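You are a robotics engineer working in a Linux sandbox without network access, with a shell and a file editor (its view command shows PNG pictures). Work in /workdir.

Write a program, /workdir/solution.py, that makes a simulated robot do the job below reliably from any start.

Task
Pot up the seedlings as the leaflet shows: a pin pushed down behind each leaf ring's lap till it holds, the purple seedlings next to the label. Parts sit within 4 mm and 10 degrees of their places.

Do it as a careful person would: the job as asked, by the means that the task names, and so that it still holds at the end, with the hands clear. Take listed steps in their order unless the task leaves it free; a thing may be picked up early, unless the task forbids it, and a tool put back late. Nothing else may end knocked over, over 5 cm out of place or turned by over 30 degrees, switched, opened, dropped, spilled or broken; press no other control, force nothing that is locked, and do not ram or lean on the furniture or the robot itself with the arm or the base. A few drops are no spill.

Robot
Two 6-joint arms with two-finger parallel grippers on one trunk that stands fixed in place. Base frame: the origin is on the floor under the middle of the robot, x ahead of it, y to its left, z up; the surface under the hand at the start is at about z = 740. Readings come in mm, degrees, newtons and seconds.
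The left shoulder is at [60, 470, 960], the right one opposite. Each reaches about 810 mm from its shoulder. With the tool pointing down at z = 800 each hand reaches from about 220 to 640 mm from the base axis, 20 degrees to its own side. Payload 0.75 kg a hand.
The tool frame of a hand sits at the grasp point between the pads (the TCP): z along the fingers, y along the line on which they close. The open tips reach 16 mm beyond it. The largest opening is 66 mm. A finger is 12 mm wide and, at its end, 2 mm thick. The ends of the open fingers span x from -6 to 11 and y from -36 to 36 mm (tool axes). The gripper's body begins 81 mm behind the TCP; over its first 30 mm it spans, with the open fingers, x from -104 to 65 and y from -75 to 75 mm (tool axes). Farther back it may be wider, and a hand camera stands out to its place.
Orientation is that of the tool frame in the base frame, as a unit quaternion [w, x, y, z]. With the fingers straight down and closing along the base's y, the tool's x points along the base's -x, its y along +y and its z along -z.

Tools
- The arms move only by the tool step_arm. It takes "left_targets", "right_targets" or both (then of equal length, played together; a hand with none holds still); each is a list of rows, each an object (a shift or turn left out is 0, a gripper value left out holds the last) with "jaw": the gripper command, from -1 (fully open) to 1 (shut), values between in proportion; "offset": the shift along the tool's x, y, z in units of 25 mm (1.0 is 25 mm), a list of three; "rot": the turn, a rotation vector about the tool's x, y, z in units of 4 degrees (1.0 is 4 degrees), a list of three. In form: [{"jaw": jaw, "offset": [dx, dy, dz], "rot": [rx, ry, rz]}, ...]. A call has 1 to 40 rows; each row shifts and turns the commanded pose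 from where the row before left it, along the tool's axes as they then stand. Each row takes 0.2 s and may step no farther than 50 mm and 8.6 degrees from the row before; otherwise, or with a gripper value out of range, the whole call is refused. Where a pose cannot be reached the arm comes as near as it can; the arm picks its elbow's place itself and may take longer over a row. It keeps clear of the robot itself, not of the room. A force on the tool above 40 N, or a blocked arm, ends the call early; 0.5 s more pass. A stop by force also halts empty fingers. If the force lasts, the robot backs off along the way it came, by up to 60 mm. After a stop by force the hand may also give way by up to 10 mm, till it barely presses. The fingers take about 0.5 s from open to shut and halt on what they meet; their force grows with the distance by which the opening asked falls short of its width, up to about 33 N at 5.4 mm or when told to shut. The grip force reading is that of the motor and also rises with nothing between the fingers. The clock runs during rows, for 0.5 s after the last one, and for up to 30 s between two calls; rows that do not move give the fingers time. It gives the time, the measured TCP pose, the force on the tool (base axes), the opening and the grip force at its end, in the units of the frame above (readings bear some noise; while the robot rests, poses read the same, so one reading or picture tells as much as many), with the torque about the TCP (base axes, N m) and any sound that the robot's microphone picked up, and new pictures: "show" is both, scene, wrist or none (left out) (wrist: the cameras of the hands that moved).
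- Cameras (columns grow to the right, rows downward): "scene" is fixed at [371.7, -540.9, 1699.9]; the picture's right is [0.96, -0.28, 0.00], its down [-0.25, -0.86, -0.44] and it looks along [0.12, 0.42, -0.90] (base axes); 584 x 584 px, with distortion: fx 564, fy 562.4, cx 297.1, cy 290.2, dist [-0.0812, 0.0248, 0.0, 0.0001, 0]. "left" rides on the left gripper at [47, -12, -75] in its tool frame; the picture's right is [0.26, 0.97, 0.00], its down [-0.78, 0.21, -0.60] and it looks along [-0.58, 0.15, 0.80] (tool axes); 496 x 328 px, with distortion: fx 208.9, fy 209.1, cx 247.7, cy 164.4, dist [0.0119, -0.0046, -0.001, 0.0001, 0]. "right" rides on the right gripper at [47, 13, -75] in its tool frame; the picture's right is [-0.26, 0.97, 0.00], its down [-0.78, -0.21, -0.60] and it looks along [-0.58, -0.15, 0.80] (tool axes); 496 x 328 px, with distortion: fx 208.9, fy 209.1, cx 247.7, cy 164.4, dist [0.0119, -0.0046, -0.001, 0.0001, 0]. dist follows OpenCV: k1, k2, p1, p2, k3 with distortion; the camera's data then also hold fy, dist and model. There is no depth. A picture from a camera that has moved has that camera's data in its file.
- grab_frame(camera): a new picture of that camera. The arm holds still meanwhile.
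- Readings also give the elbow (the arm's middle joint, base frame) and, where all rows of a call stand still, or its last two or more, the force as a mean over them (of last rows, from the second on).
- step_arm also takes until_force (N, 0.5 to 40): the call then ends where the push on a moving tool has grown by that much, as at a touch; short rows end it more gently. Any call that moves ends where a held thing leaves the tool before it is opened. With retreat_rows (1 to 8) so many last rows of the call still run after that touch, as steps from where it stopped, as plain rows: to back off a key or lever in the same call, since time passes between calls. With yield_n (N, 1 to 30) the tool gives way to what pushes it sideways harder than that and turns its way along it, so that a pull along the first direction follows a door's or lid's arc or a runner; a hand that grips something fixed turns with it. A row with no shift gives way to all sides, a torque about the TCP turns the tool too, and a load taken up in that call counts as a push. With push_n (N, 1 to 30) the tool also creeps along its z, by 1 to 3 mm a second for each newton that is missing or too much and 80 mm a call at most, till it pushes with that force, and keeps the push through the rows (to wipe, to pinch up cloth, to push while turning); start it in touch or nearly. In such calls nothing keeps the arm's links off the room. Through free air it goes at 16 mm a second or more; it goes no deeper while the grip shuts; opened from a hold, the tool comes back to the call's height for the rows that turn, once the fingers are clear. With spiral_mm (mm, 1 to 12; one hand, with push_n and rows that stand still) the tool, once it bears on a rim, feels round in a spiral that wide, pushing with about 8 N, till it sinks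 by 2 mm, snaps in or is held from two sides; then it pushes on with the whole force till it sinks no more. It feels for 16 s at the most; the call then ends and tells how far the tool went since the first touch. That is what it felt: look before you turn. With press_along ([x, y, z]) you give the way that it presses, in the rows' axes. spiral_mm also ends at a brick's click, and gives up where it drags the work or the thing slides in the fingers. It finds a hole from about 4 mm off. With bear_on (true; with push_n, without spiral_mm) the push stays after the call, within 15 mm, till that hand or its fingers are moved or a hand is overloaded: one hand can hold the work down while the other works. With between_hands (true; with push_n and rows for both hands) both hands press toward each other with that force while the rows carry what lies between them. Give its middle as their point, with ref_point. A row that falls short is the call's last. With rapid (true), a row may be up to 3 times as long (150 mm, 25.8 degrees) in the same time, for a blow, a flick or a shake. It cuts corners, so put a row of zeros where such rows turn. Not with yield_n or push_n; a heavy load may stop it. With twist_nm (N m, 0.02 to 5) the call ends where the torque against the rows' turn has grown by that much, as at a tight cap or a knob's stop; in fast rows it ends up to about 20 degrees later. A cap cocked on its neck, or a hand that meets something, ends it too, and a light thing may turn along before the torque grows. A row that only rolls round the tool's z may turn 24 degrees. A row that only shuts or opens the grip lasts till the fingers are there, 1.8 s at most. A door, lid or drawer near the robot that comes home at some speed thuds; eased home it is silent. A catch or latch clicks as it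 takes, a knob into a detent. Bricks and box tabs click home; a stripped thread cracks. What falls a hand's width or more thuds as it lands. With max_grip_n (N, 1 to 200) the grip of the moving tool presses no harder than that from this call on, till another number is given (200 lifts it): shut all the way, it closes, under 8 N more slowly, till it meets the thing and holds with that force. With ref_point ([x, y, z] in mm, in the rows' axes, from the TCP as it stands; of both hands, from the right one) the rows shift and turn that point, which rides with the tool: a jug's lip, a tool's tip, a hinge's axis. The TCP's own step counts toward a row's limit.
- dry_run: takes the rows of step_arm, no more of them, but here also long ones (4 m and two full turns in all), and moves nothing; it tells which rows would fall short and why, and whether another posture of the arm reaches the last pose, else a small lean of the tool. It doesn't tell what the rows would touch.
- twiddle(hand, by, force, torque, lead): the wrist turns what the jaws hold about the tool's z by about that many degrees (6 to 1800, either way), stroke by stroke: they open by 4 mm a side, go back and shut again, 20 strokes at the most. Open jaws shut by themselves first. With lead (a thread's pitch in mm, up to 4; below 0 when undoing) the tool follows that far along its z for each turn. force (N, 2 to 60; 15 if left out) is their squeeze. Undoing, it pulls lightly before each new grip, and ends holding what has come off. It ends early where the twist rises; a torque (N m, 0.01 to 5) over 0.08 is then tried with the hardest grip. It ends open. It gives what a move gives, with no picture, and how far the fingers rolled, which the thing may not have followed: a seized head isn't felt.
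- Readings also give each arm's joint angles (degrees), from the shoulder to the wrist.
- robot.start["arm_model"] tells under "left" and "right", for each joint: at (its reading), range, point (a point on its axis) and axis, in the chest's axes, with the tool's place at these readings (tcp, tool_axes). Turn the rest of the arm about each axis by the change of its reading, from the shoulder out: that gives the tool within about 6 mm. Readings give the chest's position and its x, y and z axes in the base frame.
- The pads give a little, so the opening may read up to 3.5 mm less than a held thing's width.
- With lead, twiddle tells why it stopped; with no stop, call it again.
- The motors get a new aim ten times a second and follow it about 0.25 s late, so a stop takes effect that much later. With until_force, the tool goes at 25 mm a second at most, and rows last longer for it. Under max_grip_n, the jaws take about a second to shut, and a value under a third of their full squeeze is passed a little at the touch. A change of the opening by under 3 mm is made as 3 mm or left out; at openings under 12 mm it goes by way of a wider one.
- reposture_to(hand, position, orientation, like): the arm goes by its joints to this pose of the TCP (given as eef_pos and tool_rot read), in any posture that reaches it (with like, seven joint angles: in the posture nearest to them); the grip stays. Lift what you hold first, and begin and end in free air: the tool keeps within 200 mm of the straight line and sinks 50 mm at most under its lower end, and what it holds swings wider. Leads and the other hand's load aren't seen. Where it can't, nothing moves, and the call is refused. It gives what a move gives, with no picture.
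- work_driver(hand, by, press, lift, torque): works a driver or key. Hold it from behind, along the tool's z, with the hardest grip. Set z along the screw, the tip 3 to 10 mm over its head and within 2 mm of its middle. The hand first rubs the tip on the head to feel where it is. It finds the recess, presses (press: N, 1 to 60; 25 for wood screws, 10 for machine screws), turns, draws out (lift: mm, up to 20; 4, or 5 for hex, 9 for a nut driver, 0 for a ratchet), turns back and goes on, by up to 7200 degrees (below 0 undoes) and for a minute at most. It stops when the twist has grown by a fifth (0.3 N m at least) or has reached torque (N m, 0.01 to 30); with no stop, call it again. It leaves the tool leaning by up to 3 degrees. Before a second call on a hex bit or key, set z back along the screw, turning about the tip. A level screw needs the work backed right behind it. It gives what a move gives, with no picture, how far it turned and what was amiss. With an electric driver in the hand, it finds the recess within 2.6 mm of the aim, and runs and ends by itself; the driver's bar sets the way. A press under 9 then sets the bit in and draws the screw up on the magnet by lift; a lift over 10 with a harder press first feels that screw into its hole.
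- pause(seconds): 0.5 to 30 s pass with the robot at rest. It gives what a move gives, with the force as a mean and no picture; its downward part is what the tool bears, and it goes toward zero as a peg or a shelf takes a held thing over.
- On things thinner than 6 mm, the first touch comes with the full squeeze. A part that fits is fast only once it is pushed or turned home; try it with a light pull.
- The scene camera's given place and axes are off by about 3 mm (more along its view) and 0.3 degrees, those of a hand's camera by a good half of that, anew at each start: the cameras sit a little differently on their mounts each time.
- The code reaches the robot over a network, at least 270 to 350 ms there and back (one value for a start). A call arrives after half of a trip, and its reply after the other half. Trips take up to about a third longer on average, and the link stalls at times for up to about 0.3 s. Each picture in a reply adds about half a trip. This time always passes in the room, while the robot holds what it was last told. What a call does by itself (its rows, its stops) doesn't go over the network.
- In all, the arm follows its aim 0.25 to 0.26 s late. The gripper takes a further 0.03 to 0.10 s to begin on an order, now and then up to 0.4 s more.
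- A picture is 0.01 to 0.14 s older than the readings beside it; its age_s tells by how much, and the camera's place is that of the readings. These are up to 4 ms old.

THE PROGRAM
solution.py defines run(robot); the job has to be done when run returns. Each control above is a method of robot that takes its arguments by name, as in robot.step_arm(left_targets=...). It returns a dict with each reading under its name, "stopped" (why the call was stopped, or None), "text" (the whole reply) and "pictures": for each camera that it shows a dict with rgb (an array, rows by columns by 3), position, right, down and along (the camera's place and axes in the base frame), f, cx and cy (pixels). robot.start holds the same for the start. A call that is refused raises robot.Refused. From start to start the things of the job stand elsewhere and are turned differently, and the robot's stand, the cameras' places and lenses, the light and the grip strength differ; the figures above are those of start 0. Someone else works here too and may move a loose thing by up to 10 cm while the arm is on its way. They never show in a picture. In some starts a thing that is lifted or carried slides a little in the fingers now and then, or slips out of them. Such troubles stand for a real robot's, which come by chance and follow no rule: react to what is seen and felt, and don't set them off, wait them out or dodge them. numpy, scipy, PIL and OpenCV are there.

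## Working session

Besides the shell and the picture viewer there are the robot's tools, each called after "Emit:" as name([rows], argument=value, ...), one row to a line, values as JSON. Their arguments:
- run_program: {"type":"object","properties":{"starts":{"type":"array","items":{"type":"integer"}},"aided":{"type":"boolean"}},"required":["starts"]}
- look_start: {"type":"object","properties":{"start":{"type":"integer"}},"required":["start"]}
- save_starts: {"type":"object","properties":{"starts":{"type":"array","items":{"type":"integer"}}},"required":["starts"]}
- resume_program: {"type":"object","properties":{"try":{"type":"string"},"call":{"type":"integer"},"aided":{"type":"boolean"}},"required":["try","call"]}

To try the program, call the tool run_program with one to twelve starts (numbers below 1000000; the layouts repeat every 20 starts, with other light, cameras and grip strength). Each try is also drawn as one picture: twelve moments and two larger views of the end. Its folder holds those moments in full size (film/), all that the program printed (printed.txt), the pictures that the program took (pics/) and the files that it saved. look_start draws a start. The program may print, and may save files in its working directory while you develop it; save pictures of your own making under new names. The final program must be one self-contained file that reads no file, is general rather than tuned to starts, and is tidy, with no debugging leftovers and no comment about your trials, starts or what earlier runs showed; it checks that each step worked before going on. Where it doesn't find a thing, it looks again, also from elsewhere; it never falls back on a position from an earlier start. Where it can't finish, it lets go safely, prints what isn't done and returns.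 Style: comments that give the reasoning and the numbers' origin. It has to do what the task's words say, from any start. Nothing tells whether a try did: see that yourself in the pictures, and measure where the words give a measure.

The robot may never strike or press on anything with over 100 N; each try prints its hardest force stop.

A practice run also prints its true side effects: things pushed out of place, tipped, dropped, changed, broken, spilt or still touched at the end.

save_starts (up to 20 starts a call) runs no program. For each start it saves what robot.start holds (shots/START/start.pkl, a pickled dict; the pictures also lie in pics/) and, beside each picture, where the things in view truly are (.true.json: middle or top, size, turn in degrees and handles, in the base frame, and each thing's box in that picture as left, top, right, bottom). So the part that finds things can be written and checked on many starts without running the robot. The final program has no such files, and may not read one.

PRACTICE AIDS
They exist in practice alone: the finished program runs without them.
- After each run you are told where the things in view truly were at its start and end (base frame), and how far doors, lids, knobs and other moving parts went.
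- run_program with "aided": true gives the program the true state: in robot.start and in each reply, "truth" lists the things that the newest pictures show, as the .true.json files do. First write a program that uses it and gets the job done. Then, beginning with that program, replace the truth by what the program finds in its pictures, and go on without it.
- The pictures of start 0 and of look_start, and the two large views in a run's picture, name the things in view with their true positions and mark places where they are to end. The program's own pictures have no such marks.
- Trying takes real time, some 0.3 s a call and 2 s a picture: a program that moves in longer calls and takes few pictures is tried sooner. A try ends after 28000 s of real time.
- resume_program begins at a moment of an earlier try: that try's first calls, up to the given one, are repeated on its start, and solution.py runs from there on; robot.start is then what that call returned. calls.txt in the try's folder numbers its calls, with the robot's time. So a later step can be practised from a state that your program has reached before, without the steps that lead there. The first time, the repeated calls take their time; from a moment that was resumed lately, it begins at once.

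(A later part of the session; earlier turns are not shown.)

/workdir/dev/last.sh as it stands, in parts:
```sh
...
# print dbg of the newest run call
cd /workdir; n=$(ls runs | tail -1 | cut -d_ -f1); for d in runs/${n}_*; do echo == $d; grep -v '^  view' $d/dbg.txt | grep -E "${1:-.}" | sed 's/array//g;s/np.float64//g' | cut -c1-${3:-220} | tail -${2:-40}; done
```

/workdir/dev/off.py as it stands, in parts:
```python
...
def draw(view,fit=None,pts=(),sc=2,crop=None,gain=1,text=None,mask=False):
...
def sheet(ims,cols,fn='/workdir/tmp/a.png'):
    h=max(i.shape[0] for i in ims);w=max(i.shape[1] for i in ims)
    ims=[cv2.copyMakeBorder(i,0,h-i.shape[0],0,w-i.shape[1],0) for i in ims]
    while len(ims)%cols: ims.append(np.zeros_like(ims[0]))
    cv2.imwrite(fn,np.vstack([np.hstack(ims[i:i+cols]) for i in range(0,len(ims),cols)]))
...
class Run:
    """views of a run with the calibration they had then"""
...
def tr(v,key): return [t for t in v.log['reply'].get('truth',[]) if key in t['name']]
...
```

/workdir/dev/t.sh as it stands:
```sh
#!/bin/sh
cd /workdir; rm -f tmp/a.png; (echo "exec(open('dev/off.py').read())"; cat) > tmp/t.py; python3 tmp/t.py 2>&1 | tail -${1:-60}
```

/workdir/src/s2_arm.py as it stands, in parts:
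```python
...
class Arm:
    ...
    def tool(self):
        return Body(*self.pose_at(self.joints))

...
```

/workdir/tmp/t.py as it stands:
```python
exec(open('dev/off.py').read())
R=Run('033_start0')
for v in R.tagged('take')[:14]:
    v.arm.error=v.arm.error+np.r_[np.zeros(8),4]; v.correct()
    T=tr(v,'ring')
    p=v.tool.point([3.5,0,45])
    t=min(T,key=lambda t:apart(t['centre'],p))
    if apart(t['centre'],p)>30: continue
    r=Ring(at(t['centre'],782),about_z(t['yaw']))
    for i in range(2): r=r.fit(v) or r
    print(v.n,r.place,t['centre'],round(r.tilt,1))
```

Emit:
run_program(starts=[1,2,3,4,5,6], aided=true)

```text
start 1: the program ran to its end; ended at 845 s after 297 calls; force stops 0; side effects: pot board left tipped; pot board left is still touched; picture: runs/034_start1/film.png
truly, at the start (base frame, mm): black potting tray middle [475.0, 45.0, 757.0], turned -79.0 degrees; rolled leaf ring middle [313.0, 424.0, 765.0], turned -78.0 degrees; green plug seedling middle [352.0, -185.0, 789.0], turned -90.0 degrees; rolled leaf ring middle [309.0, 348.0, 765.0], turned -133.0 degrees; green plug seedling middle [468.0, -264.0, 789.0], turned -90.0 degrees; rolled leaf ring middle [397.0, 418.0, 765.0], turned -33.0 degrees; green plug seedling middle [354.0, -345.0, 789.0], turned -90.0 degrees; rolled leaf ring middle [392.0, 342.0, 765.0], turned -88.0 degrees; purple plug seedling middle [467.0, -184.0, 789.0], turned -90.0 degrees; rolled leaf ring middle [479.0, 417.0, 765.0], turned -113.0 degrees; purple plug seedling middle [353.0, -265.0, 789.0], turned -90.0 degrees; rolled leaf ring middle [475.0, 337.0, 765.0], turned -58.0 degrees; purple plug seedling middle [469.0, -344.0, 789.0], turned -90.0 degrees; yellow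 row label middle [559.0, -243.0, 789.0], turned -90.0 degrees; parts board middle [438.0, -264.0, 754.0], turned -90.0 degrees; seed cloth middle [626.0, -451.0, 764.0], its own corners [[527.0, -431.0, 754.0], [601.0, -459.0, 741.0], [719.0, -468.0, 741.0], [619.0, -410.0, 778.0]], 14% lying open
truly, at the end (base frame, mm): black potting tray middle [387.0, 74.0, 757.0], turned -179.0 degrees; rolled leaf ring middle [456.0, 122.0, 771.0], turned 179.0 degrees; green plug seedling middle [352.0, -185.0, 789.0], turned -90.0 degrees; rolled leaf ring middle [387.0, 121.0, 771.0], turned 180.0 degrees; green plug seedling middle [468.0, -264.0, 789.0], turned -90.0 degrees; rolled leaf ring middle [315.0, 119.0, 771.0], turned 180.0 degrees; green plug seedling middle [354.0, -345.0, 789.0], turned -90.0 degrees; rolled leaf ring middle [317.0, 49.0, 771.0], turned -180.0 degrees; purple plug seedling middle [467.0, -184.0, 789.0], turned -90.0 degrees; rolled leaf ring middle [387.0, 51.0, 771.0], turned -180.0 degrees; purple plug seedling middle [353.0, -265.0, 789.0], turned -90.0 degrees; rolled leaf ring middle [457.0, 53.0, 771.0], turned -177.0 degrees; purple plug seedling middle [469.0, -344.0, 789.0], turned -90.0 degrees; yellow row label middle [559.0, -243.0, 789.0], turned -90.0 degrees; parts board middle [446.0, 318.0, 879.0], turned -82.0 degrees; parts board middle [438.0, -264.0, 754.0], turned -90.0 degrees
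seat_ring 1: the ring is no longer where it was
seat_pin 2: the pin is no longer where it was
seat_pin 5: the pin is out of the left arm's reach
seat_pin 5: the pin is no longer where it was
seat_pin 5: the pin is no longer where it was

start 2: the program ran to its end; ended at 706 s after 277 calls; force stops 0; side effects: pot pin is still touched; picture: runs/034_start2/film.png
truly, at the start (base frame, mm): black potting tray middle [452.0, 42.0, 757.0], turned -115.0 degrees; rolled leaf ring middle [317.0, 441.0, 765.0], turned -75.0 degrees; green plug seedling middle [349.0, -185.0, 789.0], turned -88.0 degrees; rolled leaf ring middle [318.0, 366.0, 765.0], turned -130.0 degrees; green plug seedling middle [466.0, -261.0, 789.0], turned -88.0 degrees; rolled leaf ring middle [401.0, 440.0, 765.0], turned -30.0 degrees; green plug seedling middle [339.0, -335.0, 789.0], turned 109.0 degrees; rolled leaf ring middle [400.0, 364.0, 765.0], turned -85.0 degrees; purple plug seedling middle [464.0, -181.0, 789.0], turned -88.0 degrees; rolled leaf ring middle [483.0, 443.0, 765.0], turned -110.0 degrees; purple plug seedling middle [351.0, -265.0, 789.0], turned -88.0 degrees; rolled leaf ring middle [484.0, 362.0, 765.0], turned -55.0 degrees; purple plug seedling middle [469.0, -341.0, 789.0], turned -88.0 degrees; yellow row label middle [557.0, -239.0, 789.0], turned -88.0 degrees; parts board middle [436.0, -262.0, 754.0], turned -88.0 degrees
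truly, at the end (base frame, mm): black potting tray middle [389.0, 69.0, 757.0], turned -179.0 degrees; rolled leaf ring middle [458.0, 118.0, 771.0], turned 180.0 degrees; green plug seedling middle [349.0, -185.0, 789.0], turned -88.0 degrees; rolled leaf ring middle [390.0, 119.0, 775.0], turned -171.0 degrees; green plug seedling middle [466.0, -261.0, 789.0], turned -88.0 degrees; rolled leaf ring middle [459.0, 48.0, 771.0], turned 179.0 degrees; green plug seedling middle [339.0, -335.0, 789.0], turned 109.0 degrees; rolled leaf ring middle [319.0, 45.0, 771.0], turned -178.0 degrees; purple plug seedling middle [464.0, -181.0, 789.0], turned -88.0 degrees; rolled leaf ring middle [317.0, 116.0, 771.0], turned -176.0 degrees; purple plug seedling middle [351.0, -265.0, 789.0], turned -88.0 degrees; rolled leaf ring middle [389.0, 47.0, 771.0], turned 178.0 degrees; purple plug seedling middle [469.0, -341.0, 789.0], turned -88.0 degrees; yellow row label middle [557.0, -239.0, 789.0], turned -88.0 degrees; palm rib pin middle [389.0, 65.0, 786.0], turned -142.0 degrees; palm rib pin middle [318.0, 63.0, 786.0], turned -128.0 degrees
seat_pin 4: the pin does not snap in
seat_pin 4: the ring's lap is not seen
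seat_pin 4: the ring's lap is not seen

start 3: the program ran to its end; ended at 1125 s after 375 calls; force stops 0; side effects: pot plug broken; picture: runs/034_start3/film.png
truly, at the start (base frame, mm): black potting tray middle [438.0, 24.0, 757.0], turned -89.0 degrees; rolled leaf ring middle [322.0, 385.0, 765.0], turned -80.0 degrees; green plug seedling middle [345.0, -215.0, 789.0], turned -90.0 degrees; rolled leaf ring middle [316.0, 309.0, 765.0], turned -135.0 degrees; green plug seedling middle [460.0, -295.0, 789.0], turned -90.0 degrees; rolled leaf ring middle [406.0, 376.0, 765.0], turned -35.0 degrees; green plug seedling middle [345.0, -375.0, 789.0], turned -90.0 degrees; rolled leaf ring middle [398.0, 300.0, 765.0], turned -90.0 degrees; purple plug seedling middle [460.0, -215.0, 789.0], turned -90.0 degrees; rolled leaf ring middle [487.0, 372.0, 765.0], turned -115.0 degrees; purple plug seedling middle [351.0, -280.0, 789.0], turned 151.0 degrees; rolled leaf ring middle [481.0, 291.0, 765.0], turned -60.0 degrees; purple plug seedling middle [460.0, -375.0, 789.0], turned -90.0 degrees; yellow row label middle [551.0, -275.0, 789.0], turned -90.0 degrees; parts board middle [430.0, -295.0, 754.0], turned -90.0 degrees; seed cloth middle [626.0, -501.0, 764.0], its own corners [[527.0, -481.0, 754.0], [601.0, -509.0, 741.0], [719.0, -518.0, 741.0], [619.0, -460.0, 778.0]], 14% lying open
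truly, at the end (base frame, mm): black potting tray middle [378.0, 61.0, 757.0], turned -180.0 degrees; rolled leaf ring middle [447.0, 108.0, 771.0], turned 180.0 degrees; green plug seedling middle [345.0, -215.0, 789.0], turned -90.0 degrees; rolled leaf ring middle [378.0, 107.0, 771.0], turned 179.0 degrees; green plug seedling middle [460.0, -295.0, 789.0], turned -90.0 degrees; rolled leaf ring middle [377.0, 38.0, 771.0], turned -175.0 degrees; green plug seedling middle [345.0, -375.0, 789.0], turned -90.0 degrees; rolled leaf ring middle [301.0, 39.0, 779.0], turned 138.0 degrees; purple plug seedling middle [337.0, -25.0, 770.0], turned -142.0 degrees; rolled leaf ring middle [308.0, 108.0, 771.0], turned 174.0 degrees; purple plug seedling middle [290.0, 31.0, 779.0], turned 142.0 degrees; rolled leaf ring middle [447.0, 38.0, 771.0], turned 179.0 degrees; purple plug seedling middle [339.0, -82.0, 756.0], turned 30.0 degrees; yellow row label middle [551.0, -275.0, 789.0], turned -90.0 degrees; palm rib pin middle [378.0, 125.0, 786.0], turned -136.0 degrees; palm rib pin middle [447.0, 56.0, 786.0], turned -142.0 degrees
seat_seedling 0: the seedling sits 3.7 mm and 0 degrees off
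seat_seedling 0: the seedling is not seen in its place
seat_seedling 0: the seedling is not seen in its place

start 4: the program ran to its end; ended at 1077 s after 358 calls; force stops 0; side effects: none; picture: runs/034_start4/film.png
truly, at the start (base frame, mm): black potting tray middle [436.0, 53.0, 757.0], turned -99.0 degrees; rolled leaf ring middle [341.0, 435.0, 765.0], turned -81.0 degrees; green plug seedling middle [316.0, -167.0, 789.0], turned -86.0 degrees; rolled leaf ring middle [334.0, 360.0, 765.0], turned -136.0 degrees; green plug seedling middle [436.0, -239.0, 789.0], turned -86.0 degrees; rolled leaf ring middle [425.0, 426.0, 765.0], turned -36.0 degrees; green plug seedling middle [327.0, -326.0, 789.0], turned -86.0 degrees; rolled leaf ring middle [416.0, 350.0, 765.0], turned -91.0 degrees; purple plug seedling middle [431.0, -159.0, 789.0], turned -86.0 degrees; purple plug seedling middle [321.0, -247.0, 789.0], turned -86.0 degrees; rolled leaf ring middle [499.0, 341.0, 765.0], turned -61.0 degrees; purple plug seedling middle [441.0, -336.0, 789.0], turned 143.0 degrees; yellow row label middle [525.0, -213.0, 789.0], turned -86.0 degrees; palm rib pin middle [329.0, 281.0, 768.0], turned 175.0 degrees; palm rib pin middle [373.0, 277.0, 768.0], turned 175.0 degrees; palm rib pin middle [417.0, 272.0, 768.0], turned 175.0 degrees
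truly, at the end (base frame, mm): black potting tray middle [388.0, 69.0, 757.0], turned -178.0 degrees; rolled leaf ring middle [457.0, 119.0, 771.0], turned -180.0 degrees; green plug seedling middle [316.0, -167.0, 789.0], turned -86.0 degrees; rolled leaf ring middle [386.0, 116.0, 771.0], turned 179.0 degrees; green plug seedling middle [436.0, -239.0, 789.0], turned -86.0 degrees; rolled leaf ring middle [388.0, 47.0, 771.0], turned -180.0 degrees; green plug seedling middle [327.0, -327.0, 789.0], turned -86.0 degrees; rolled leaf ring middle [327.0, 60.0, 780.0], turned 151.0 degrees; purple plug seedling middle [455.0, -61.0, 756.0], turned 51.0 degrees; rolled leaf ring middle [315.0, 115.0, 771.0], turned -178.0 degrees; purple plug seedling middle [298.0, -69.0, 756.0], turned 172.0 degrees; rolled leaf ring middle [459.0, 49.0, 771.0], turned -179.0 degrees; purple plug seedling middle [330.0, 61.0, 782.0], turned 155.0 degrees; yellow row label middle [525.0, -213.0, 789.0], turned -86.0 degrees; palm rib pin middle [315.0, 133.0, 786.0], turned -141.0 degrees; palm rib pin middle [388.0, 64.0, 787.0], turned -140.0 degrees
seat_seedling 0: the seedling is not seen in its place
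seat_seedling 0: the seedling is not seen in its place
seat_seedling 0: the tray is not seen

start 5: the program ran to its end; ended at 664 s after 251 calls; force stops 0; side effects: pot pin is still touched; picture: runs/034_start5/film.png
truly, at the start (base frame, mm): black potting tray middle [521.0, 111.0, 757.0], turned -88.0 degrees; rolled leaf ring middle [385.0, 466.0, 765.0], turned -75.0 degrees; green plug seedling middle [413.0, -126.0, 789.0], turned -97.0 degrees; rolled leaf ring middle [385.0, 391.0, 765.0], turned -130.0 degrees; green plug seedling middle [518.0, -218.0, 789.0], turned -97.0 degrees; rolled leaf ring middle [469.0, 464.0, 765.0], turned -30.0 degrees; green plug seedling middle [395.0, -304.0, 789.0], turned 26.0 degrees; rolled leaf ring middle [468.0, 388.0, 765.0], turned -85.0 degrees; purple plug seedling middle [527.0, -139.0, 789.0], turned -97.0 degrees; rolled leaf ring middle [551.0, 467.0, 765.0], turned -110.0 degrees; purple plug seedling middle [404.0, -205.0, 789.0], turned -97.0 degrees; rolled leaf ring middle [551.0, 386.0, 765.0], turned -55.0 degrees; purple plug seedling middle [509.0, -298.0, 789.0], turned -97.0 degrees; yellow row label middle [611.0, -209.0, 789.0], turned -97.0 degrees; parts board middle [488.0, -215.0, 754.0], turned -97.0 degrees; seed cloth middle [676.0, -401.0, 764.0], its own corners [[577.0, -381.0, 754.0], [651.0, -409.0, 741.0], [769.0, -418.0, 741.0], [669.0, -360.0, 778.0]], 14% lying open
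truly, at the end (base frame, mm): black potting tray middle [432.0, 112.0, 757.0], turned -179.0 degrees; rolled leaf ring middle [360.0, 153.0, 777.0], turned 173.0 degrees; green plug seedling middle [413.0, -126.0, 789.0], turned -97.0 degrees; rolled leaf ring middle [502.0, 161.0, 771.0], turned -179.0 degrees; rolled leaf ring middle [433.0, 89.0, 771.0], turned 180.0 degrees; green plug seedling middle [395.0, -304.0, 789.0], turned 26.0 degrees; rolled leaf ring middle [363.0, 88.0, 771.0], turned 180.0 degrees; purple plug seedling middle [527.0, -139.0, 789.0], turned -97.0 degrees; rolled leaf ring middle [430.0, 159.0, 771.0], turned 178.0 degrees; purple plug seedling middle [404.0, -205.0, 789.0], turned -97.0 degrees; rolled leaf ring middle [502.0, 91.0, 771.0], turned 177.0 degrees; purple plug seedling middle [509.0, -298.0, 789.0], turned -97.0 degrees; yellow row label middle [611.0, -209.0, 789.0], turned -97.0 degrees; palm rib pin middle [397.0, 164.0, 919.0], turned 175.0 degrees; palm rib pin middle [433.0, 107.0, 786.0], turned -156.0 degrees; palm rib pin middle [363.0, 106.0, 786.0], turned -158.0 degrees
seat_ring 1: the ring is no longer where it was
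seat_pin 3: the pin does not snap in
seat_pin 3: the ring's lap is not seen
seat_pin 3: the ring's lap is not seen

start 6: the program ran to its end; ended at 498 s after 163 calls; force stops 0; side effects: none; picture: runs/034_start6/film.png
truly, at the start (base frame, mm): black potting tray middle [520.0, 96.0, 757.0], turned -80.0 degrees; rolled leaf ring middle [431.0, 454.0, 765.0], turned -76.0 degrees; green plug seedling middle [449.0, -136.0, 789.0], turned -88.0 degrees; rolled leaf ring middle [431.0, 379.0, 765.0], turned -131.0 degrees; green plug seedling middle [567.0, -212.0, 789.0], turned -88.0 degrees; rolled leaf ring middle [516.0, 452.0, 765.0], turned -31.0 degrees; green plug seedling middle [435.0, -279.0, 789.0], turned -177.0 degrees; rolled leaf ring middle [514.0, 376.0, 765.0], turned -86.0 degrees; purple plug seedling middle [564.0, -132.0, 789.0], turned -88.0 degrees; rolled leaf ring middle [598.0, 454.0, 765.0], turned -111.0 degrees; purple plug seedling middle [452.0, -216.0, 789.0], turned -88.0 degrees; rolled leaf ring middle [597.0, 374.0, 765.0], turned -56.0 degrees; purple plug seedling middle [570.0, -292.0, 789.0], turned -88.0 degrees; yellow row label middle [657.0, -188.0, 789.0], turned -88.0 degrees; palm rib pin middle [433.0, 299.0, 768.0], turned 180.0 degrees; palm rib pin middle [565.0, 298.0, 768.0], turned 180.0 degrees
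truly, at the end (base frame, mm): black potting tray middle [479.0, 122.0, 757.0], turned -177.0 degrees; rolled leaf ring middle [407.0, 166.0, 771.0], turned -177.0 degrees; green plug seedling middle [449.0, -136.0, 789.0], turned -88.0 degrees; green plug seedling middle [567.0, -212.0, 789.0], turned -88.0 degrees; rolled leaf ring middle [551.0, 102.0, 771.0], turned -179.0 degrees; green plug seedling middle [435.0, -279.0, 789.0], turned -177.0 degrees; rolled leaf ring middle [411.0, 95.0, 771.0], turned -179.0 degrees; purple plug seedling middle [564.0, -132.0, 789.0], turned -88.0 degrees; rolled leaf ring middle [478.0, 169.0, 771.0], turned -178.0 degrees; purple plug seedling middle [452.0, -216.0, 789.0], turned -88.0 degrees; rolled leaf ring middle [482.0, 99.0, 771.0], turned -178.0 degrees; purple plug seedling middle [570.0, -292.0, 789.0], turned -88.0 degrees; yellow row label middle [657.0, -188.0, 789.0], turned -88.0 degrees; palm rib pin middle [477.0, 299.0, 768.0], turned 180.0 degrees; palm rib pin middle [521.0, 299.0, 768.0], turned 180.0 degrees; palm rib pin middle [565.0, 298.0, 768.0], turned 180.0 degrees
seat_pin 0: the pin is no longer where it was
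seat_pin 0: the pin is no longer where it was
seat_pin 0: the pin is no longer where it was
```

```bash
cd /workdir; grep -v '^  view' runs/034_start1/dbg.txt | sed 's/array//g;s/np.float64//g' | cut -c1-190 | grep -vE "^ trim|^track|^carry" | tail -62
```

```text
 STOP left stopped in row 5 (left hand): the held thing left the tool; the commanded pose is now the  [485.62 413.13 783.33] 35.1 2.2
take ('ring', 'at', (([481.8, 412.3, 783.3]), -113.5, 0.0), 'true', ([480.0, 417.0, 765.0], -113.0, 0), 'lean 1', 'w', 34.9)
check ('ring', 1, (([  0.3,  26.8, 788.8]), 0.3, 0.9), 'true', ([387.0, 50.0, 771.0], -179.0, 0))
## ring 2 t=243
find ('ring', None, (([393.7, 317.6, 782.8]), -59.1, 0.4), 2)
 STOP left stopped in row 5 (left hand): the held thing left the tool; the commanded pose is now the  [395.   320.37 782.86] 34.9 1.8
take ('ring', 'at', (([393.3, 317.1, 782.6]), -59.1, 0.0), 'true', ([391.0, 320.0, 765.0], -59.0, 0), 'lean 2', 'w', 34.9)
check ('ring', 2, (([-68.9,  25.7, 788.9]), -0.0, 0.7), 'true', ([457.0, 53.0, 771.0], -179.0, 0))
## ring 3 t=290
find ('ring', None, (([398.1, 417.1, 784.2]), -33.3, 0.6), 1)
take ('ring', 'at', (([399. , 417. , 782.8]), -33.0, 0.0), 'true', ([396.0, 419.0, 765.0], -33.0, 0), 'lean 0', 'w', 35.0)
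 STOP left stopped in row 6 (left hand): the held thing left the tool; the commanded pose is now the  [316.21 111.92 793.57] 35.0 1.5
 STOP left stopped in row 1 (left hand): the held thing left the tool; the commanded pose is now the  [317.   112.12 794.26] 34.9 0.9
check ('ring', 3, (([ 69.8, -44.2, 788.2]), -1.9, 0.9), 'true', ([317.0, 120.0, 771.0], 179.0, 0))
## ring 4 t=336
find ('ring', None, (([311.1, 345.1, 783.4]), -133.2, 1.6), 2)
 STOP left stopped in row 4 (left hand): the held thing left the tool; the commanded pose is now the  [315.81 343.56 782.56] 35.1 2.5
take ('ring', 'at', (([311.7, 344.4, 782. ]), -133.3, 0.0), 'true', ([309.0, 349.0, 765.0], -133.0, 0), 'lean 0', 'w', 35.0)
check ('ring', 4, (([ -0.5, -44.7, 788.8]), -3.1, 0.9), 'true', ([387.0, 121.0, 771.0], 178.0, 0))
## ring 5 t=380
find ('ring', None, (([316. , 422.7, 782.9]), -77.5, 1.0), 1)
 STOP left stopped in row 5 (left hand): the held thing left the tool; the commanded pose is now the  [318.62 424.5  782.33] 35.3 2.3
take ('ring', 'at', (([316.1, 422.1, 782.1]), -78.2, 0.0), 'true', ([314.0, 423.0, 765.0], -77.0, 0), 'lean 0', 'w', 35.0)
check ('ring', 5, (([-70.1, -43.5, 789. ]), -2.0, 1.0), 'true', ([456.0, 122.0, 771.0], 179.0, 0))
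CHECKPOINT ring t=420.1
## pin 0 t=420
find ('pin', None, (([395.7, 260.4, 788.3]), 0.0, 0.0), 3)
take ('pin', 'at', (([397.7, 260.4, 788.3]), 143.0, 0.0), 'true', ([397.0, 265.0, 768.0], 179.0, 1), 'lean 0', 'w', 1.4)
 SOUND  [[1.0, 0.0, 0.0], [0.0, 1.0, 0.0], [0.0, 0.0, 1.0]] heard: snap
press (True, ([ 0.4, -0.2,  4.4]))
## pin 1 t=472
find ('pin', None, (([351.7, 263.4, 788.3]), 0.0, 0.0), 2)
take ('pin', 'at', (([350.7, 264.4, 788.3]), 139.7, 0.0), 'true', ([352.0, 268.0, 768.0], -178.0, 1), 'lean 1', 'w', 1.4)
 SOUND  [[1.0, 0.0, 0.0], [0.0, 1.0, 0.0], [0.0, 0.0, 1.0]] heard: snap
press (True, ([-0.2, -0.4,  5.2]))
## pin 2 t=511
find ('pin', None, (([540.7, 398.4, 788.3]), 0.0, 0.0), 1)
take TROUBLE the pin is no longer where it was
find ('pin', None, (([304.7, 268.4, 788.3]), 0.0, 0.0), 1)
take ('pin', 'at', (([305.7, 268.4, 788.3]), 135.5, 0.0), 'true', ([306.0, 271.0, 768.0], 175.0, 4), 'lean 0', 'w', 1.4)
 SOUND  0.0, 0.0001], [0.0, 1.0, 0.0], [-0.0001, 0.0, 1.0]] heard: snap
press (True, ([ 0.5, -0.1,  5.1]))
## pin 3 t=570
find ('pin', None, (([435.7, 256.4, 788.3]), 0.0, 0.0), 2)
take ('pin', 'at', (([437.7, 258.4, 788.3]), 145.4, 0.0), 'true', ([437.0, 262.0, 770.0], -174.0, 1), 'lean 0', 'w', 1.4)
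 SOUND  [[1.0, 0.0, 0.0], [0.0, 1.0, 0.0], [0.0, 0.0, 1.0]] heard: snap
press (True, ([-0.1,  0.3,  2.7]))
## pin 4 t=620
find ('pin', None, (([481.7, 256.4, 788.3]), 0.0, 0.0), 1)
take ('pin', 'at', (([483.7, 254.4, 788.3]), 148.1, 0.0), 'true', ([481.0, 259.0, 768.0], -178.0, 5), 'lean 0', 'w', 1.1)
 SOUND  0.0, 0.0002], [0.0, 1.0, 0.0], [-0.0002, 0.0, 1.0]] heard: snap
press (True, ([ 0.1, -0.6,  4.4]))
## pin 5 t=660
find ('pin', None, (([ 354.7, -208.6,  788.3]), 0.0, 0.0), 1)
take TROUBLE the pin is out of the left arm's reach
find ('pin', None, (([612.7, 397.4, 788.3]), 0.0, 0.0), 1)
take TROUBLE the pin is no longer where it was
find ('pin', None, (([569.7, 400.4, 788.3]), 0.0, 0.0), 1)
take TROUBLE the pin is no longer where it was
find ('pin', None, (([598.7, 403.4, 788.3]), 0.0, 0.0), 1)
take TROUBLE the fingers have missed the pin
TROUBLE the fingers have missed the pin
```

View /workdir/runs/034_start1/film.png

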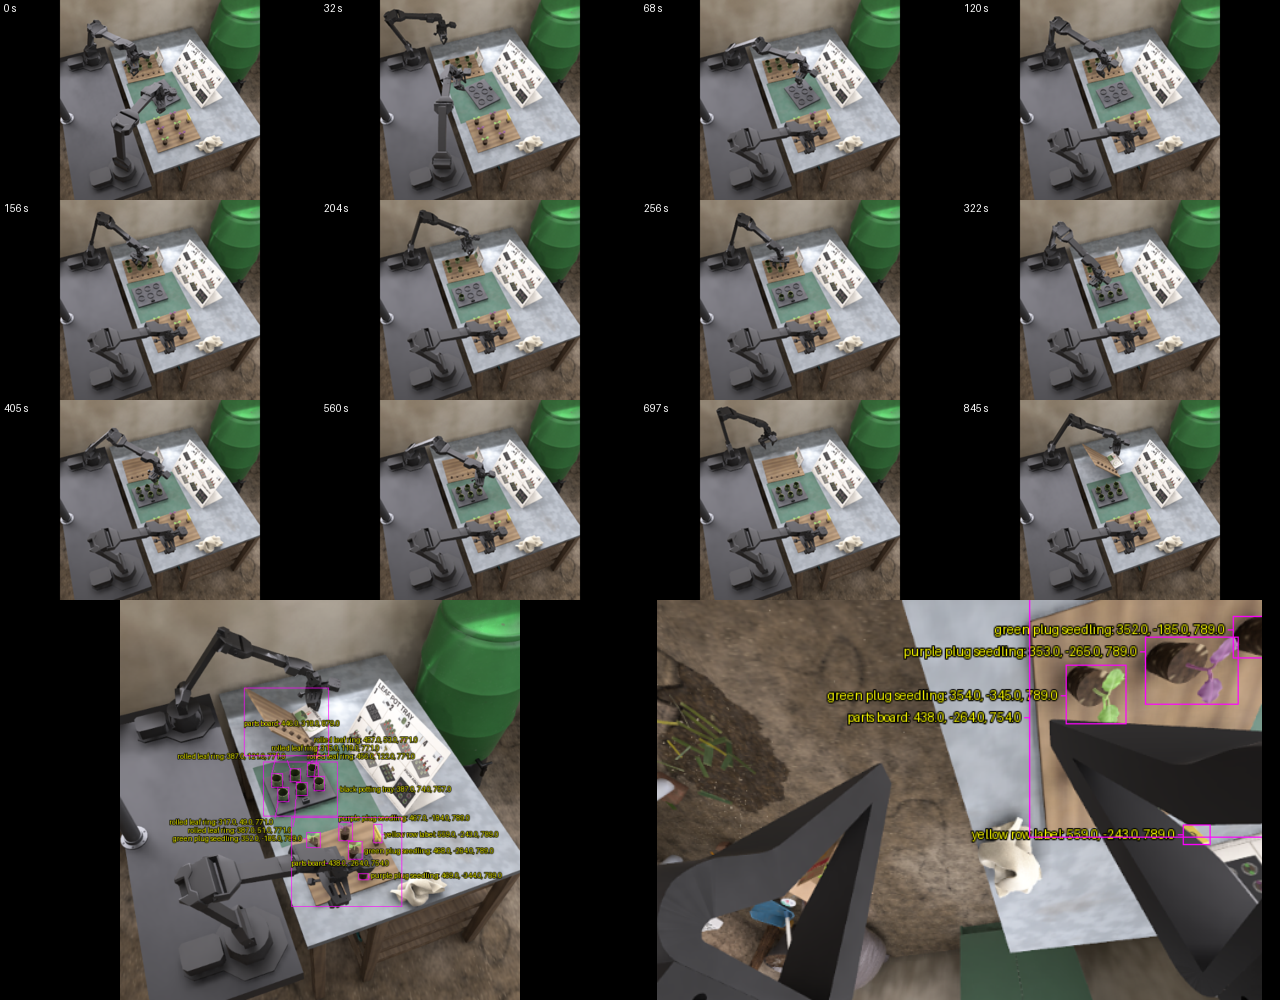

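```bash
cd /workdir && for s in 2 5; do echo == $s; grep -v '^  view' runs/034_start$s/dbg.txt | sed 's/array//g;s/np.float64//g' | cut -c1-170 | grep -E "^check|TROUBLE|^press|^## pin" | tail -22; done; echo; awk '/## pin 4/,0' runs/034_start2/dbg.txt | sed 's/array//g;s/np.float64//g' | cut -c1-170 | head -24;  awk '/## pin 3/,0' runs/034_start5/dbg.txt | sed 's/array//g;s/np.float64//g' | cut -c1-170 | head -24
```

```text
== 2
check ('ring', 0, (([ 70.6,  25. , 788.5]), -0.4, 0.8), 'true', ([319.0, 46.0, 771.0], -179.0, 0))
check ('ring', 1, (([  0.6,  26.4, 788.3]), -3.6, 0.7), 'true', ([389.0, 46.0, 771.0], 177.0, 0))
check ('ring', 2, (([-71.2,  25.9, 788.6]), -0.1, 0.7), 'true', ([460.0, 48.0, 771.0], -179.0, 0))
check ('ring', 3, (([ 69.6, -43.9, 788.7]), -0.0, 0.7), 'true', ([319.0, 115.0, 771.0], -179.0, 0))
check ('ring', 4, (([ -0.4, -45. , 787.7]), -0.1, 0.8), 'true', ([388.0, 117.0, 771.0], -180.0, 0))
check ('ring', 5, (([-70.6, -44.1, 788.9]), -0.8, 0.9), 'true', ([458.0, 118.0, 771.0], 180.0, 0))
## pin 0 t=376
press (True, ([ 1.4, -1.1,  5.8]))
## pin 1 t=419
press (True, ([0.2, 0.8, 4.4]))
## pin 2 t=471
press (True, ([0.3, 0.2, 5.4]))
## pin 3 t=527
press (True, ([-0.8,  0.3,  5.7]))
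## pin 4 t=586
press (False, ([ 0.9, -0.6, -0.2]))
TROUBLE the ring's lap is not seen
== 5
check ('ring', 0, (([ 69.7,  26.1, 787.9]), 0.1, 1.1), 'true', ([363.0, 88.0, 771.0], -179.0, 0))
take TROUBLE the ring is no longer where it was
check ('ring', 1, (([  0.4,  26.9, 788.3]), -3.0, 1.2), 'true', ([432.0, 89.0, 771.0], 177.0, 0))
check ('ring', 2, (([-70.3,  25.6, 788.4]), -0.6, 1.2), 'true', ([503.0, 91.0, 771.0], -180.0, 0))
check ('ring', 3, (([ 69.8, -44.9, 788.4]), 0.8, 1.2), 'true', ([361.0, 159.0, 771.0], -179.0, 0))
check ('ring', 4, (([  0.8, -44. , 788.7]), -3.2, 1.2), 'true', ([430.0, 159.0, 771.0], 178.0, 0))
check ('ring', 5, (([-70.7, -44.6, 789.2]), 0.5, 1.2), 'true', ([502.0, 161.0, 771.0], -179.0, 0))
## pin 0 t=416
press (True, ([0.5, 0.1, 4.6]))
## pin 1 t=456
press (True, ([0.5, 0.5, 5.1]))
## pin 2 t=504
press (True, ([0.1, 0.3, 4.8]))
## pin 3 t=549
press (False, ([ 0.4, -0.5, -1.3]))
TROUBLE the ring's lap is not seen

## pin 4 t=586
find ('pin', None, (([494.1, 287.5, 789.3]), 0.0, 0.0), 1)
  view 73 _follow/take/seat_pin t=591
 trim [-0.38  0.11 -0.56] -> [-0.38  0.11 -0.56] 0.0s
take ('pin', 'at', (([494.1, 288.5, 789.3]), 152.2, 0.0), 'true', ([496.0, 288.0, 768.0], 178.0, 2), 'lean 0', 'w', 1.1)
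  view 74 _follow/carry/seat_pin t=602
carry (([4.3, 0.6, 7.6]), ([-0.1,  4.7, -0.1]), 'sh 1.00', 'w', 1.3)
  view 75 _follow/seat_pin/attempt t=604
 trim [-1.59  1.15 -4.83] -> [-1.02  0.61 -1.76] 11.4s
press (False, ([ 0.9, -0.6, -0.2]))
  view 76 _follow/carry/seat_pin t=644
carry (([4.3, 0.5, 7.6]), ([ 0.5, -2.2,  0. ]), 'sh 1.00', 'w', 1.3)
  view 77 _follow/look_at/see_tray/seat_pin t=648
track_tray (0.4, ([ 387.8,   69.1, -178.4]))
  view 78 _follow/carry/seat_pin t=651
carry (([4.3, 0.5, 7.6]), ([ 0.4, -0.7, -0. ]), 'sh 0.91', 'w', 1.3)
  view 79 _follow/look_at/see_tray/seat_pin t=655
track_tray (0.4, ([ 387.6,   69.2, -178.5]))
  view 80 _follow/carry/seat_pin t=658
carry (([4.3, 0.8, 7.6]), ([-0.9,  0.7, -0.1]), 'sh 0.94', 'w', 1.3)
  view 81 _follow/look_at/see_tray/seat_pin t=662
track_tray (0.4, ([ 387.8,   69.4, -178.4]))
  view 82 _follow/carry/seat_pin t=666
carry (([4.3, 0.4, 7.6]), ([ 0.5, -0.4, -0.1]), 'sh 1.00', 'w', 1.3)
## pin 3 t=549
find ('pin', None, (([385.5, 308.1, 789.7]), 0.0, 0.0), 1)
  view 67 _follow/take/seat_pin t=554
 trim [ 0.1  -0.84  0.56] -> [ 0.1  -0.84  0.56] 0.0s
take ('pin', 'at', (([385.5, 309.1, 789.7]), 148.5, 0.0), 'true', ([386.0, 314.0, 768.0], 179.0, 2), 'lean 0', 'w', 1.2)
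  view 68 _follow/carry/seat_pin t=565
carry (([3.3, 0.4, 6.4]), ([ 1.2,  5.5, -0.1]), 'sh 0.72', 'w', 1.2)
  view 69 _follow/seat_pin/attempt t=568
 trim [ 0.49  0.48 -4.48] -> [ 0.23 -0.13  0.39] 1.8s
press (False, ([ 0.4, -0.5, -1.3]))
  view 70 _follow/carry/seat_pin t=596
carry (([3.3, 1.3, 6.4]), ([ -1.8, -11.6,   0.1]), 'sh 0.72', 'w', 1.6)
  view 71 _follow/look_at/see_tray/seat_pin t=600
track_tray (0.8, ([ 431.5,  108.7, -179.1]))
  view 72 _follow/carry/seat_pin t=603
  view 73 _follow/carry/seat_pin t=605
carry (([3.3, 1.3, 6.4]), ([0.1, 0. , 0. ]), 'sh 0.72', 'w', 1.6)
  view 74 _follow/look_at/see_tray/seat_pin t=609
track_tray (0.5, ([ 431.1,  108.9, -179. ]))
  view 75 _follow/carry/seat_pin t=612
carry (([3.3, 1.3, 6.4]), ([ 0.1, -0. , -0.1]), 'sh 0.72', 'w', 1.6)
  view 76 _follow/look_at/see_tray/seat_pin t=616
track_tray (0.2, ([ 430.9,  108.9, -179.1]))
  view 77 _follow/carry/seat_pin t=619
```

```bash
cd /workdir && for s in 3 4; do echo == $s; awk '/## seedling 0/,0' runs/034_start$s/dbg.txt | sed 's/array//g;s/np.float64//g' | cut -c1-170 | head -42; done; echo == 6;  awk '/## pin 0/,0' runs/034_start6/dbg.txt | sed 's/array//g;s/np.float64//g' | cut -c1-170 | head -24
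```

```text
== 3
## seedling 0 t=699
  view 81 _follow/look_at/find t=708
find ('seedling', 'purple', (([ 351.9, -270. ,  787.5]), 151.1, 0.4), 4)
relay_place (([272. , -72.8, 780. ]), -179.5, 0.0)
  view 82 _follow/take/relay t=717
 trim [-0.45  0.64  0.37] -> [-0.45  0.64  0.37] 0.0s
take ('seedling', 'at', (([ 351.5, -270.7,  787.2]), 150.8, 0.0), 'true', ([350.0, -279.0, 789.0], 151.0, 1), 'lean 0', 'w', 26.0)
  view 83 _follow/carry/relay t=731
carry (([ 5. , -0.6,  4.6]), ([-0.1, -2.5, -0.2]), 'sh 0.72', 'w', 26.2)
 trim [1.65 1.92 1.75] -> [-0.74 -1.36  1.89] 1.7s
  view 84 _follow/let_go/relay/seat_seedling t=742
  view 85 _follow/take/seat_seedling t=758
  view 86 _follow/take/seat_seedling t=762
 trim [-0.62 -1.07  0.82] -> [ 0.31 -0.19  0.55] 3.5s
take ('seedling', 'at', (([276.6, -76.2, 780.4]), -178.8, 0.0), 'true', ([275.0, -81.0, 782.0], -179.0, 1), 'lean 6', 'w', 26.2)
  view 87 _follow/carry/hover t=779
carry (([3.5, 0. , 4.6]), ([ 0.1,  0.5, -0.3]), 'sh 0.75', 'w', 26.2)
track_tray (1.5, ([ 379.8,   64.7, -179.5]))
  view 88 _follow/carry/hover t=781
carry (([3.5, 0. , 4.6]), ([-0.1,  0.1,  0.2]), 'sh 0.71', 'w', 26.2)
track_tray (None, ([ 379.8,   64.7, -179.5]))
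  view 89 _follow/look_at/see_tray/hover t=786
track_tray (1.4, ([ 378.9,   65.2, -179.4]))
 trim [ 0.06  1.2  -1.13] -> [-0.02  0.42 -1.05] 1.7s
  view 90 _follow/let_go/seat_seedling/attempt t=807
  view 91 _follow/look_at/check t=809
track_tray (1.7, ([ 379.8,   64.6, -179.6]))
  view 92 _follow/look_at/check t=814
track_tray (3.0, ([ 378. ,   66.2, -179.4]))
check TROUBLE the seedling sits 3.7 mm and 0 degrees off
find ('seedling', 'purple', (([ 462.4, -366.4,  786.5]), -91.4, 0.0), 3)
relay_place (([275. , -69.8, 780. ]), -179.4, 0.0)
  view 93 _follow/take/relay t=824
 trim [ 1.24 -0.49 -0.4 ] -> [-0.18  0.68 -0.38] 1.7s
take ('seedling', 'at', (([ 463.3, -364.1,  788.8]), -90.1, 0.0), 'true', ([460.0, -375.0, 789.0], -90.0, 1), 'lean 0', 'w', 26.2)
  view 94 _follow/carry/relay t=844
carry (([ 4.7, -0.5,  4.7]), ([-0.3, -1. ,  0.4]), 'sh 0.74', 'w', 26.2)
 trim [-0.43  0.82 -0.16] -> [-0.43  0.82 -0.16] 0.0s
  view 95 _follow/let_go/relay/seat_seedling t=854
  view 96 _follow/take/seat_seedling t=870
  view 97 _follow/take/seat_seedling t=873
 trim [-0.78  0.44 -1.91] -> [-0.78  0.44 -1.91] 0.0s
== 4
## seedling 0 t=674
  view 83 _follow/look_at/find t=684
find ('seedling', 'purple', (([ 440.5, -334.2,  787.4]), 142.2, 0.7), 2)
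relay_place (([270.7, -69.1, 780. ]), -178.3, 0.0)
  view 84 _follow/take/relay t=693
 trim [-1.41  1.58  1.07] -> [-0.39 -0.12  0.96] 3.3s
take ('seedling', 'at', (([ 438.4, -331.9,  787.4]), 142.9, 0.0), 'true', ([441.0, -336.0, 789.0], 143.0, 0), 'lean 1', 'w', 27.5)
  view 85 _follow/carry/relay t=711
carry (([ 3.3, -0.4,  4.6]), ([-0.1, -0.2, -0.5]), 'sh 0.64', 'w', 27.4)
 trim [ 0.69 -1.82 -0.47] -> [ 0.69 -1.82 -0.47] 0.0s
  view 86 _follow/let_go/relay/seat_seedling t=720
  view 87 _follow/take/seat_seedling t=738
  view 88 _follow/take/seat_seedling t=749
 trim [ 0.8  -0.05  0.76] -> [ 0.8  -0.05  0.76] 0.0s
take ('seedling', 'at', (([274.3, -75.5, 780.5]), -178.9, 0.0), 'true', ([275.0, -75.0, 781.0], -178.0, 1), 'lean 4', 'w', 27.5)
  view 89 _follow/carry/hover t=762
carry (([5.1, 0.1, 4.4]), ([-0. ,  1.1,  0.2]), 'sh 0.76', 'w', 27.4)
track_tray (2.1, ([ 388.4,   68.3, -178.3]))
  view 90 _follow/carry/hover t=765
carry (([5. , 0.1, 4.5]), ([0.3, 0. , 0.2]), 'sh 0.69', 'w', 27.4)
track_tray (None, ([ 388.4,   68.3, -178.3]))
  view 91 _follow/look_at/see_tray/hover t=769
track_tray (1.1, ([ 387.7,   69. , -178.3]))
 trim [ 0.34  1.85 -1.  ] -> [-0.66 -0.14 -0.89] 1.7s
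  view 92 _follow/let_go/seat_seedling/attempt t=790
  view 93 _follow/look_at/check t=794
track_tray (None, ([ 387.7,   69. , -178.3]))
  view 94 _follow/look_at/check t=800
track_tray (None, ([ 387.7,   69. , -178.3]))
check TROUBLE the seedling is not seen in its place
  view 95 _follow/look_at/find t=812
  view 96 _follow/look_at/find t=815
find ('seedling', 'purple', (([ 320.1, -243.3,  787. ]), -87.9, 0.0), 4)
relay_place (([270.7, -72.1, 780. ]), -178.3, 0.0)
  view 97 _follow/take/relay t=819
 trim [ 1.3   0.57 -0.3 ] -> [-0.99 -0.14 -0.51] 3.4s
take ('seedling', 'at', (([ 318.7, -242.9,  788.4]), -86.6, 0.0), 'true', ([321.0, -248.0, 789.0], -87.0, 1), 'lean 0', 'w', 27.0)
  view 98 _follow/carry/relay t=840
carry (([ 4.4, -0.4,  5.6]), ([ 0.7, -1. ,  0.8]), 'sh 0.64', 'w', 27.0)
 trim [ 0.89 -0.37 -0.93] -> [ 0.89 -0.37 -0.93] 0.0s
  view 99 _follow/let_go/relay/seat_seedling t=849
  view 100 _follow/take/seat_seedling t=865
== 6
## pin 0 t=452
  view 54 _follow/look_at/find t=456
find ('pin', None, (([522.8, 294.3, 789.3]), 0.0, 0.0), 4)
  view 55 _follow/take/seat_pin t=460
take TROUBLE the pin is no longer where it was
  view 56 _follow/look_at/find t=464
find ('pin', None, (([523.8, 294.3, 789.3]), 0.0, 0.0), 5)
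  view 57 _follow/take/seat_pin t=469
  view 58 _follow/take/seat_pin t=472
  view 59 _follow/take/seat_pin t=475
  view 60 _follow/take/seat_pin t=478
take TROUBLE the pin is no longer where it was
  view 61 _follow/look_at/find t=482
find ('pin', None, (([522.8, 294.3, 789.3]), 0.0, 0.0), 5)
  view 62 _follow/take/seat_pin t=487
take TROUBLE the pin is no longer where it was
  view 63 _follow/look_at/find t=490
find ('pin', None, (([523.8, 294.3, 789.3]), 0.0, 0.0), 5)
  view 64 _follow/take/seat_pin t=495
  view 65 _follow/take/seat_pin t=498
take TROUBLE the pin is no longer where it was
TROUBLE the pin is no longer where it was
```

```bash
cd /workdir && dev/t.sh <<'E'
ims=[]
for st,ns in ((3,(88,90,91)),(4,(90,92,93))):
    R=Run(f'034_start{st}')
    for n in ns:
        v=R[n];T=tr(v,'purple');t=tr(v,'tray')
        print(st,n,[(x['centre'],x['yaw'],x['tilt']) for x in T],[(x['centre'],x['yaw']) for x in t],[(x['centre'],x['tilt']) for x in tr(v,'ring') if x['centre'][0]<330 and x['centre'][1]<70],v.tool.place)
        ims.append(draw(v,sc=1.1,text=f'{st} {n}'))
sheet(ims,3)
E
```

```text
3 88 [([460.0, -215.0, 789.0], -90.0, 0), ([309.0, 35.0, 835.0], -180.0, 0), ([460.0, -375.0, 789.0], -90.0, 0)] [([377.0, 60.0, 757.0], -180.0)] [([307.0, 37.0, 771.0], 0)] [310.4   36.38 840.33]
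3 90 [([460.0, -215.0, 789.0], -90.0, 0), ([307.0, 39.0, 795.0], -180.0, 0), ([460.0, -375.0, 789.0], -90.0, 0)] [([377.0, 60.0, 757.0], -180.0)] [([307.0, 39.0, 772.0], 3)] [307.7   33.61 873.91]
3 91 [([460.0, -215.0, 789.0], -90.0, 0), ([307.0, 39.0, 795.0], -180.0, 0), ([460.0, -375.0, 789.0], -90.0, 0)] [([377.0, 60.0, 757.0], -180.0)] [([307.0, 39.0, 772.0], 3)] [324.46  51.72 882.68]
4 90 [([431.0, -159.0, 789.0], -86.0, 0), ([321.0, -247.0, 789.0], -86.0, 0), ([318.0, 40.0, 835.0], -178.0, 0)] [([388.0, 69.0, 757.0], -178.0)] [([319.0, 44.0, 771.0], 0)] [317.85  35.13 840.71]
4 92 [([431.0, -159.0, 789.0], -86.0, 0), ([321.0, -247.0, 789.0], -86.0, 0), ([318.0, 24.0, 811.0], -177.0, 41)] [([388.0, 69.0, 757.0], -178.0)] [([319.0, 45.0, 771.0], 0)] [320.45  31.42 879.23]
4 93 [([431.0, -159.0, 789.0], -86.0, 0), ([321.0, -247.0, 789.0], -86.0, 0), ([318.0, 24.0, 811.0], -177.0, 41)] [([388.0, 69.0, 757.0], -178.0)] [([319.0, 45.0, 771.0], 0)] [333.22  53.94 884.49]
```

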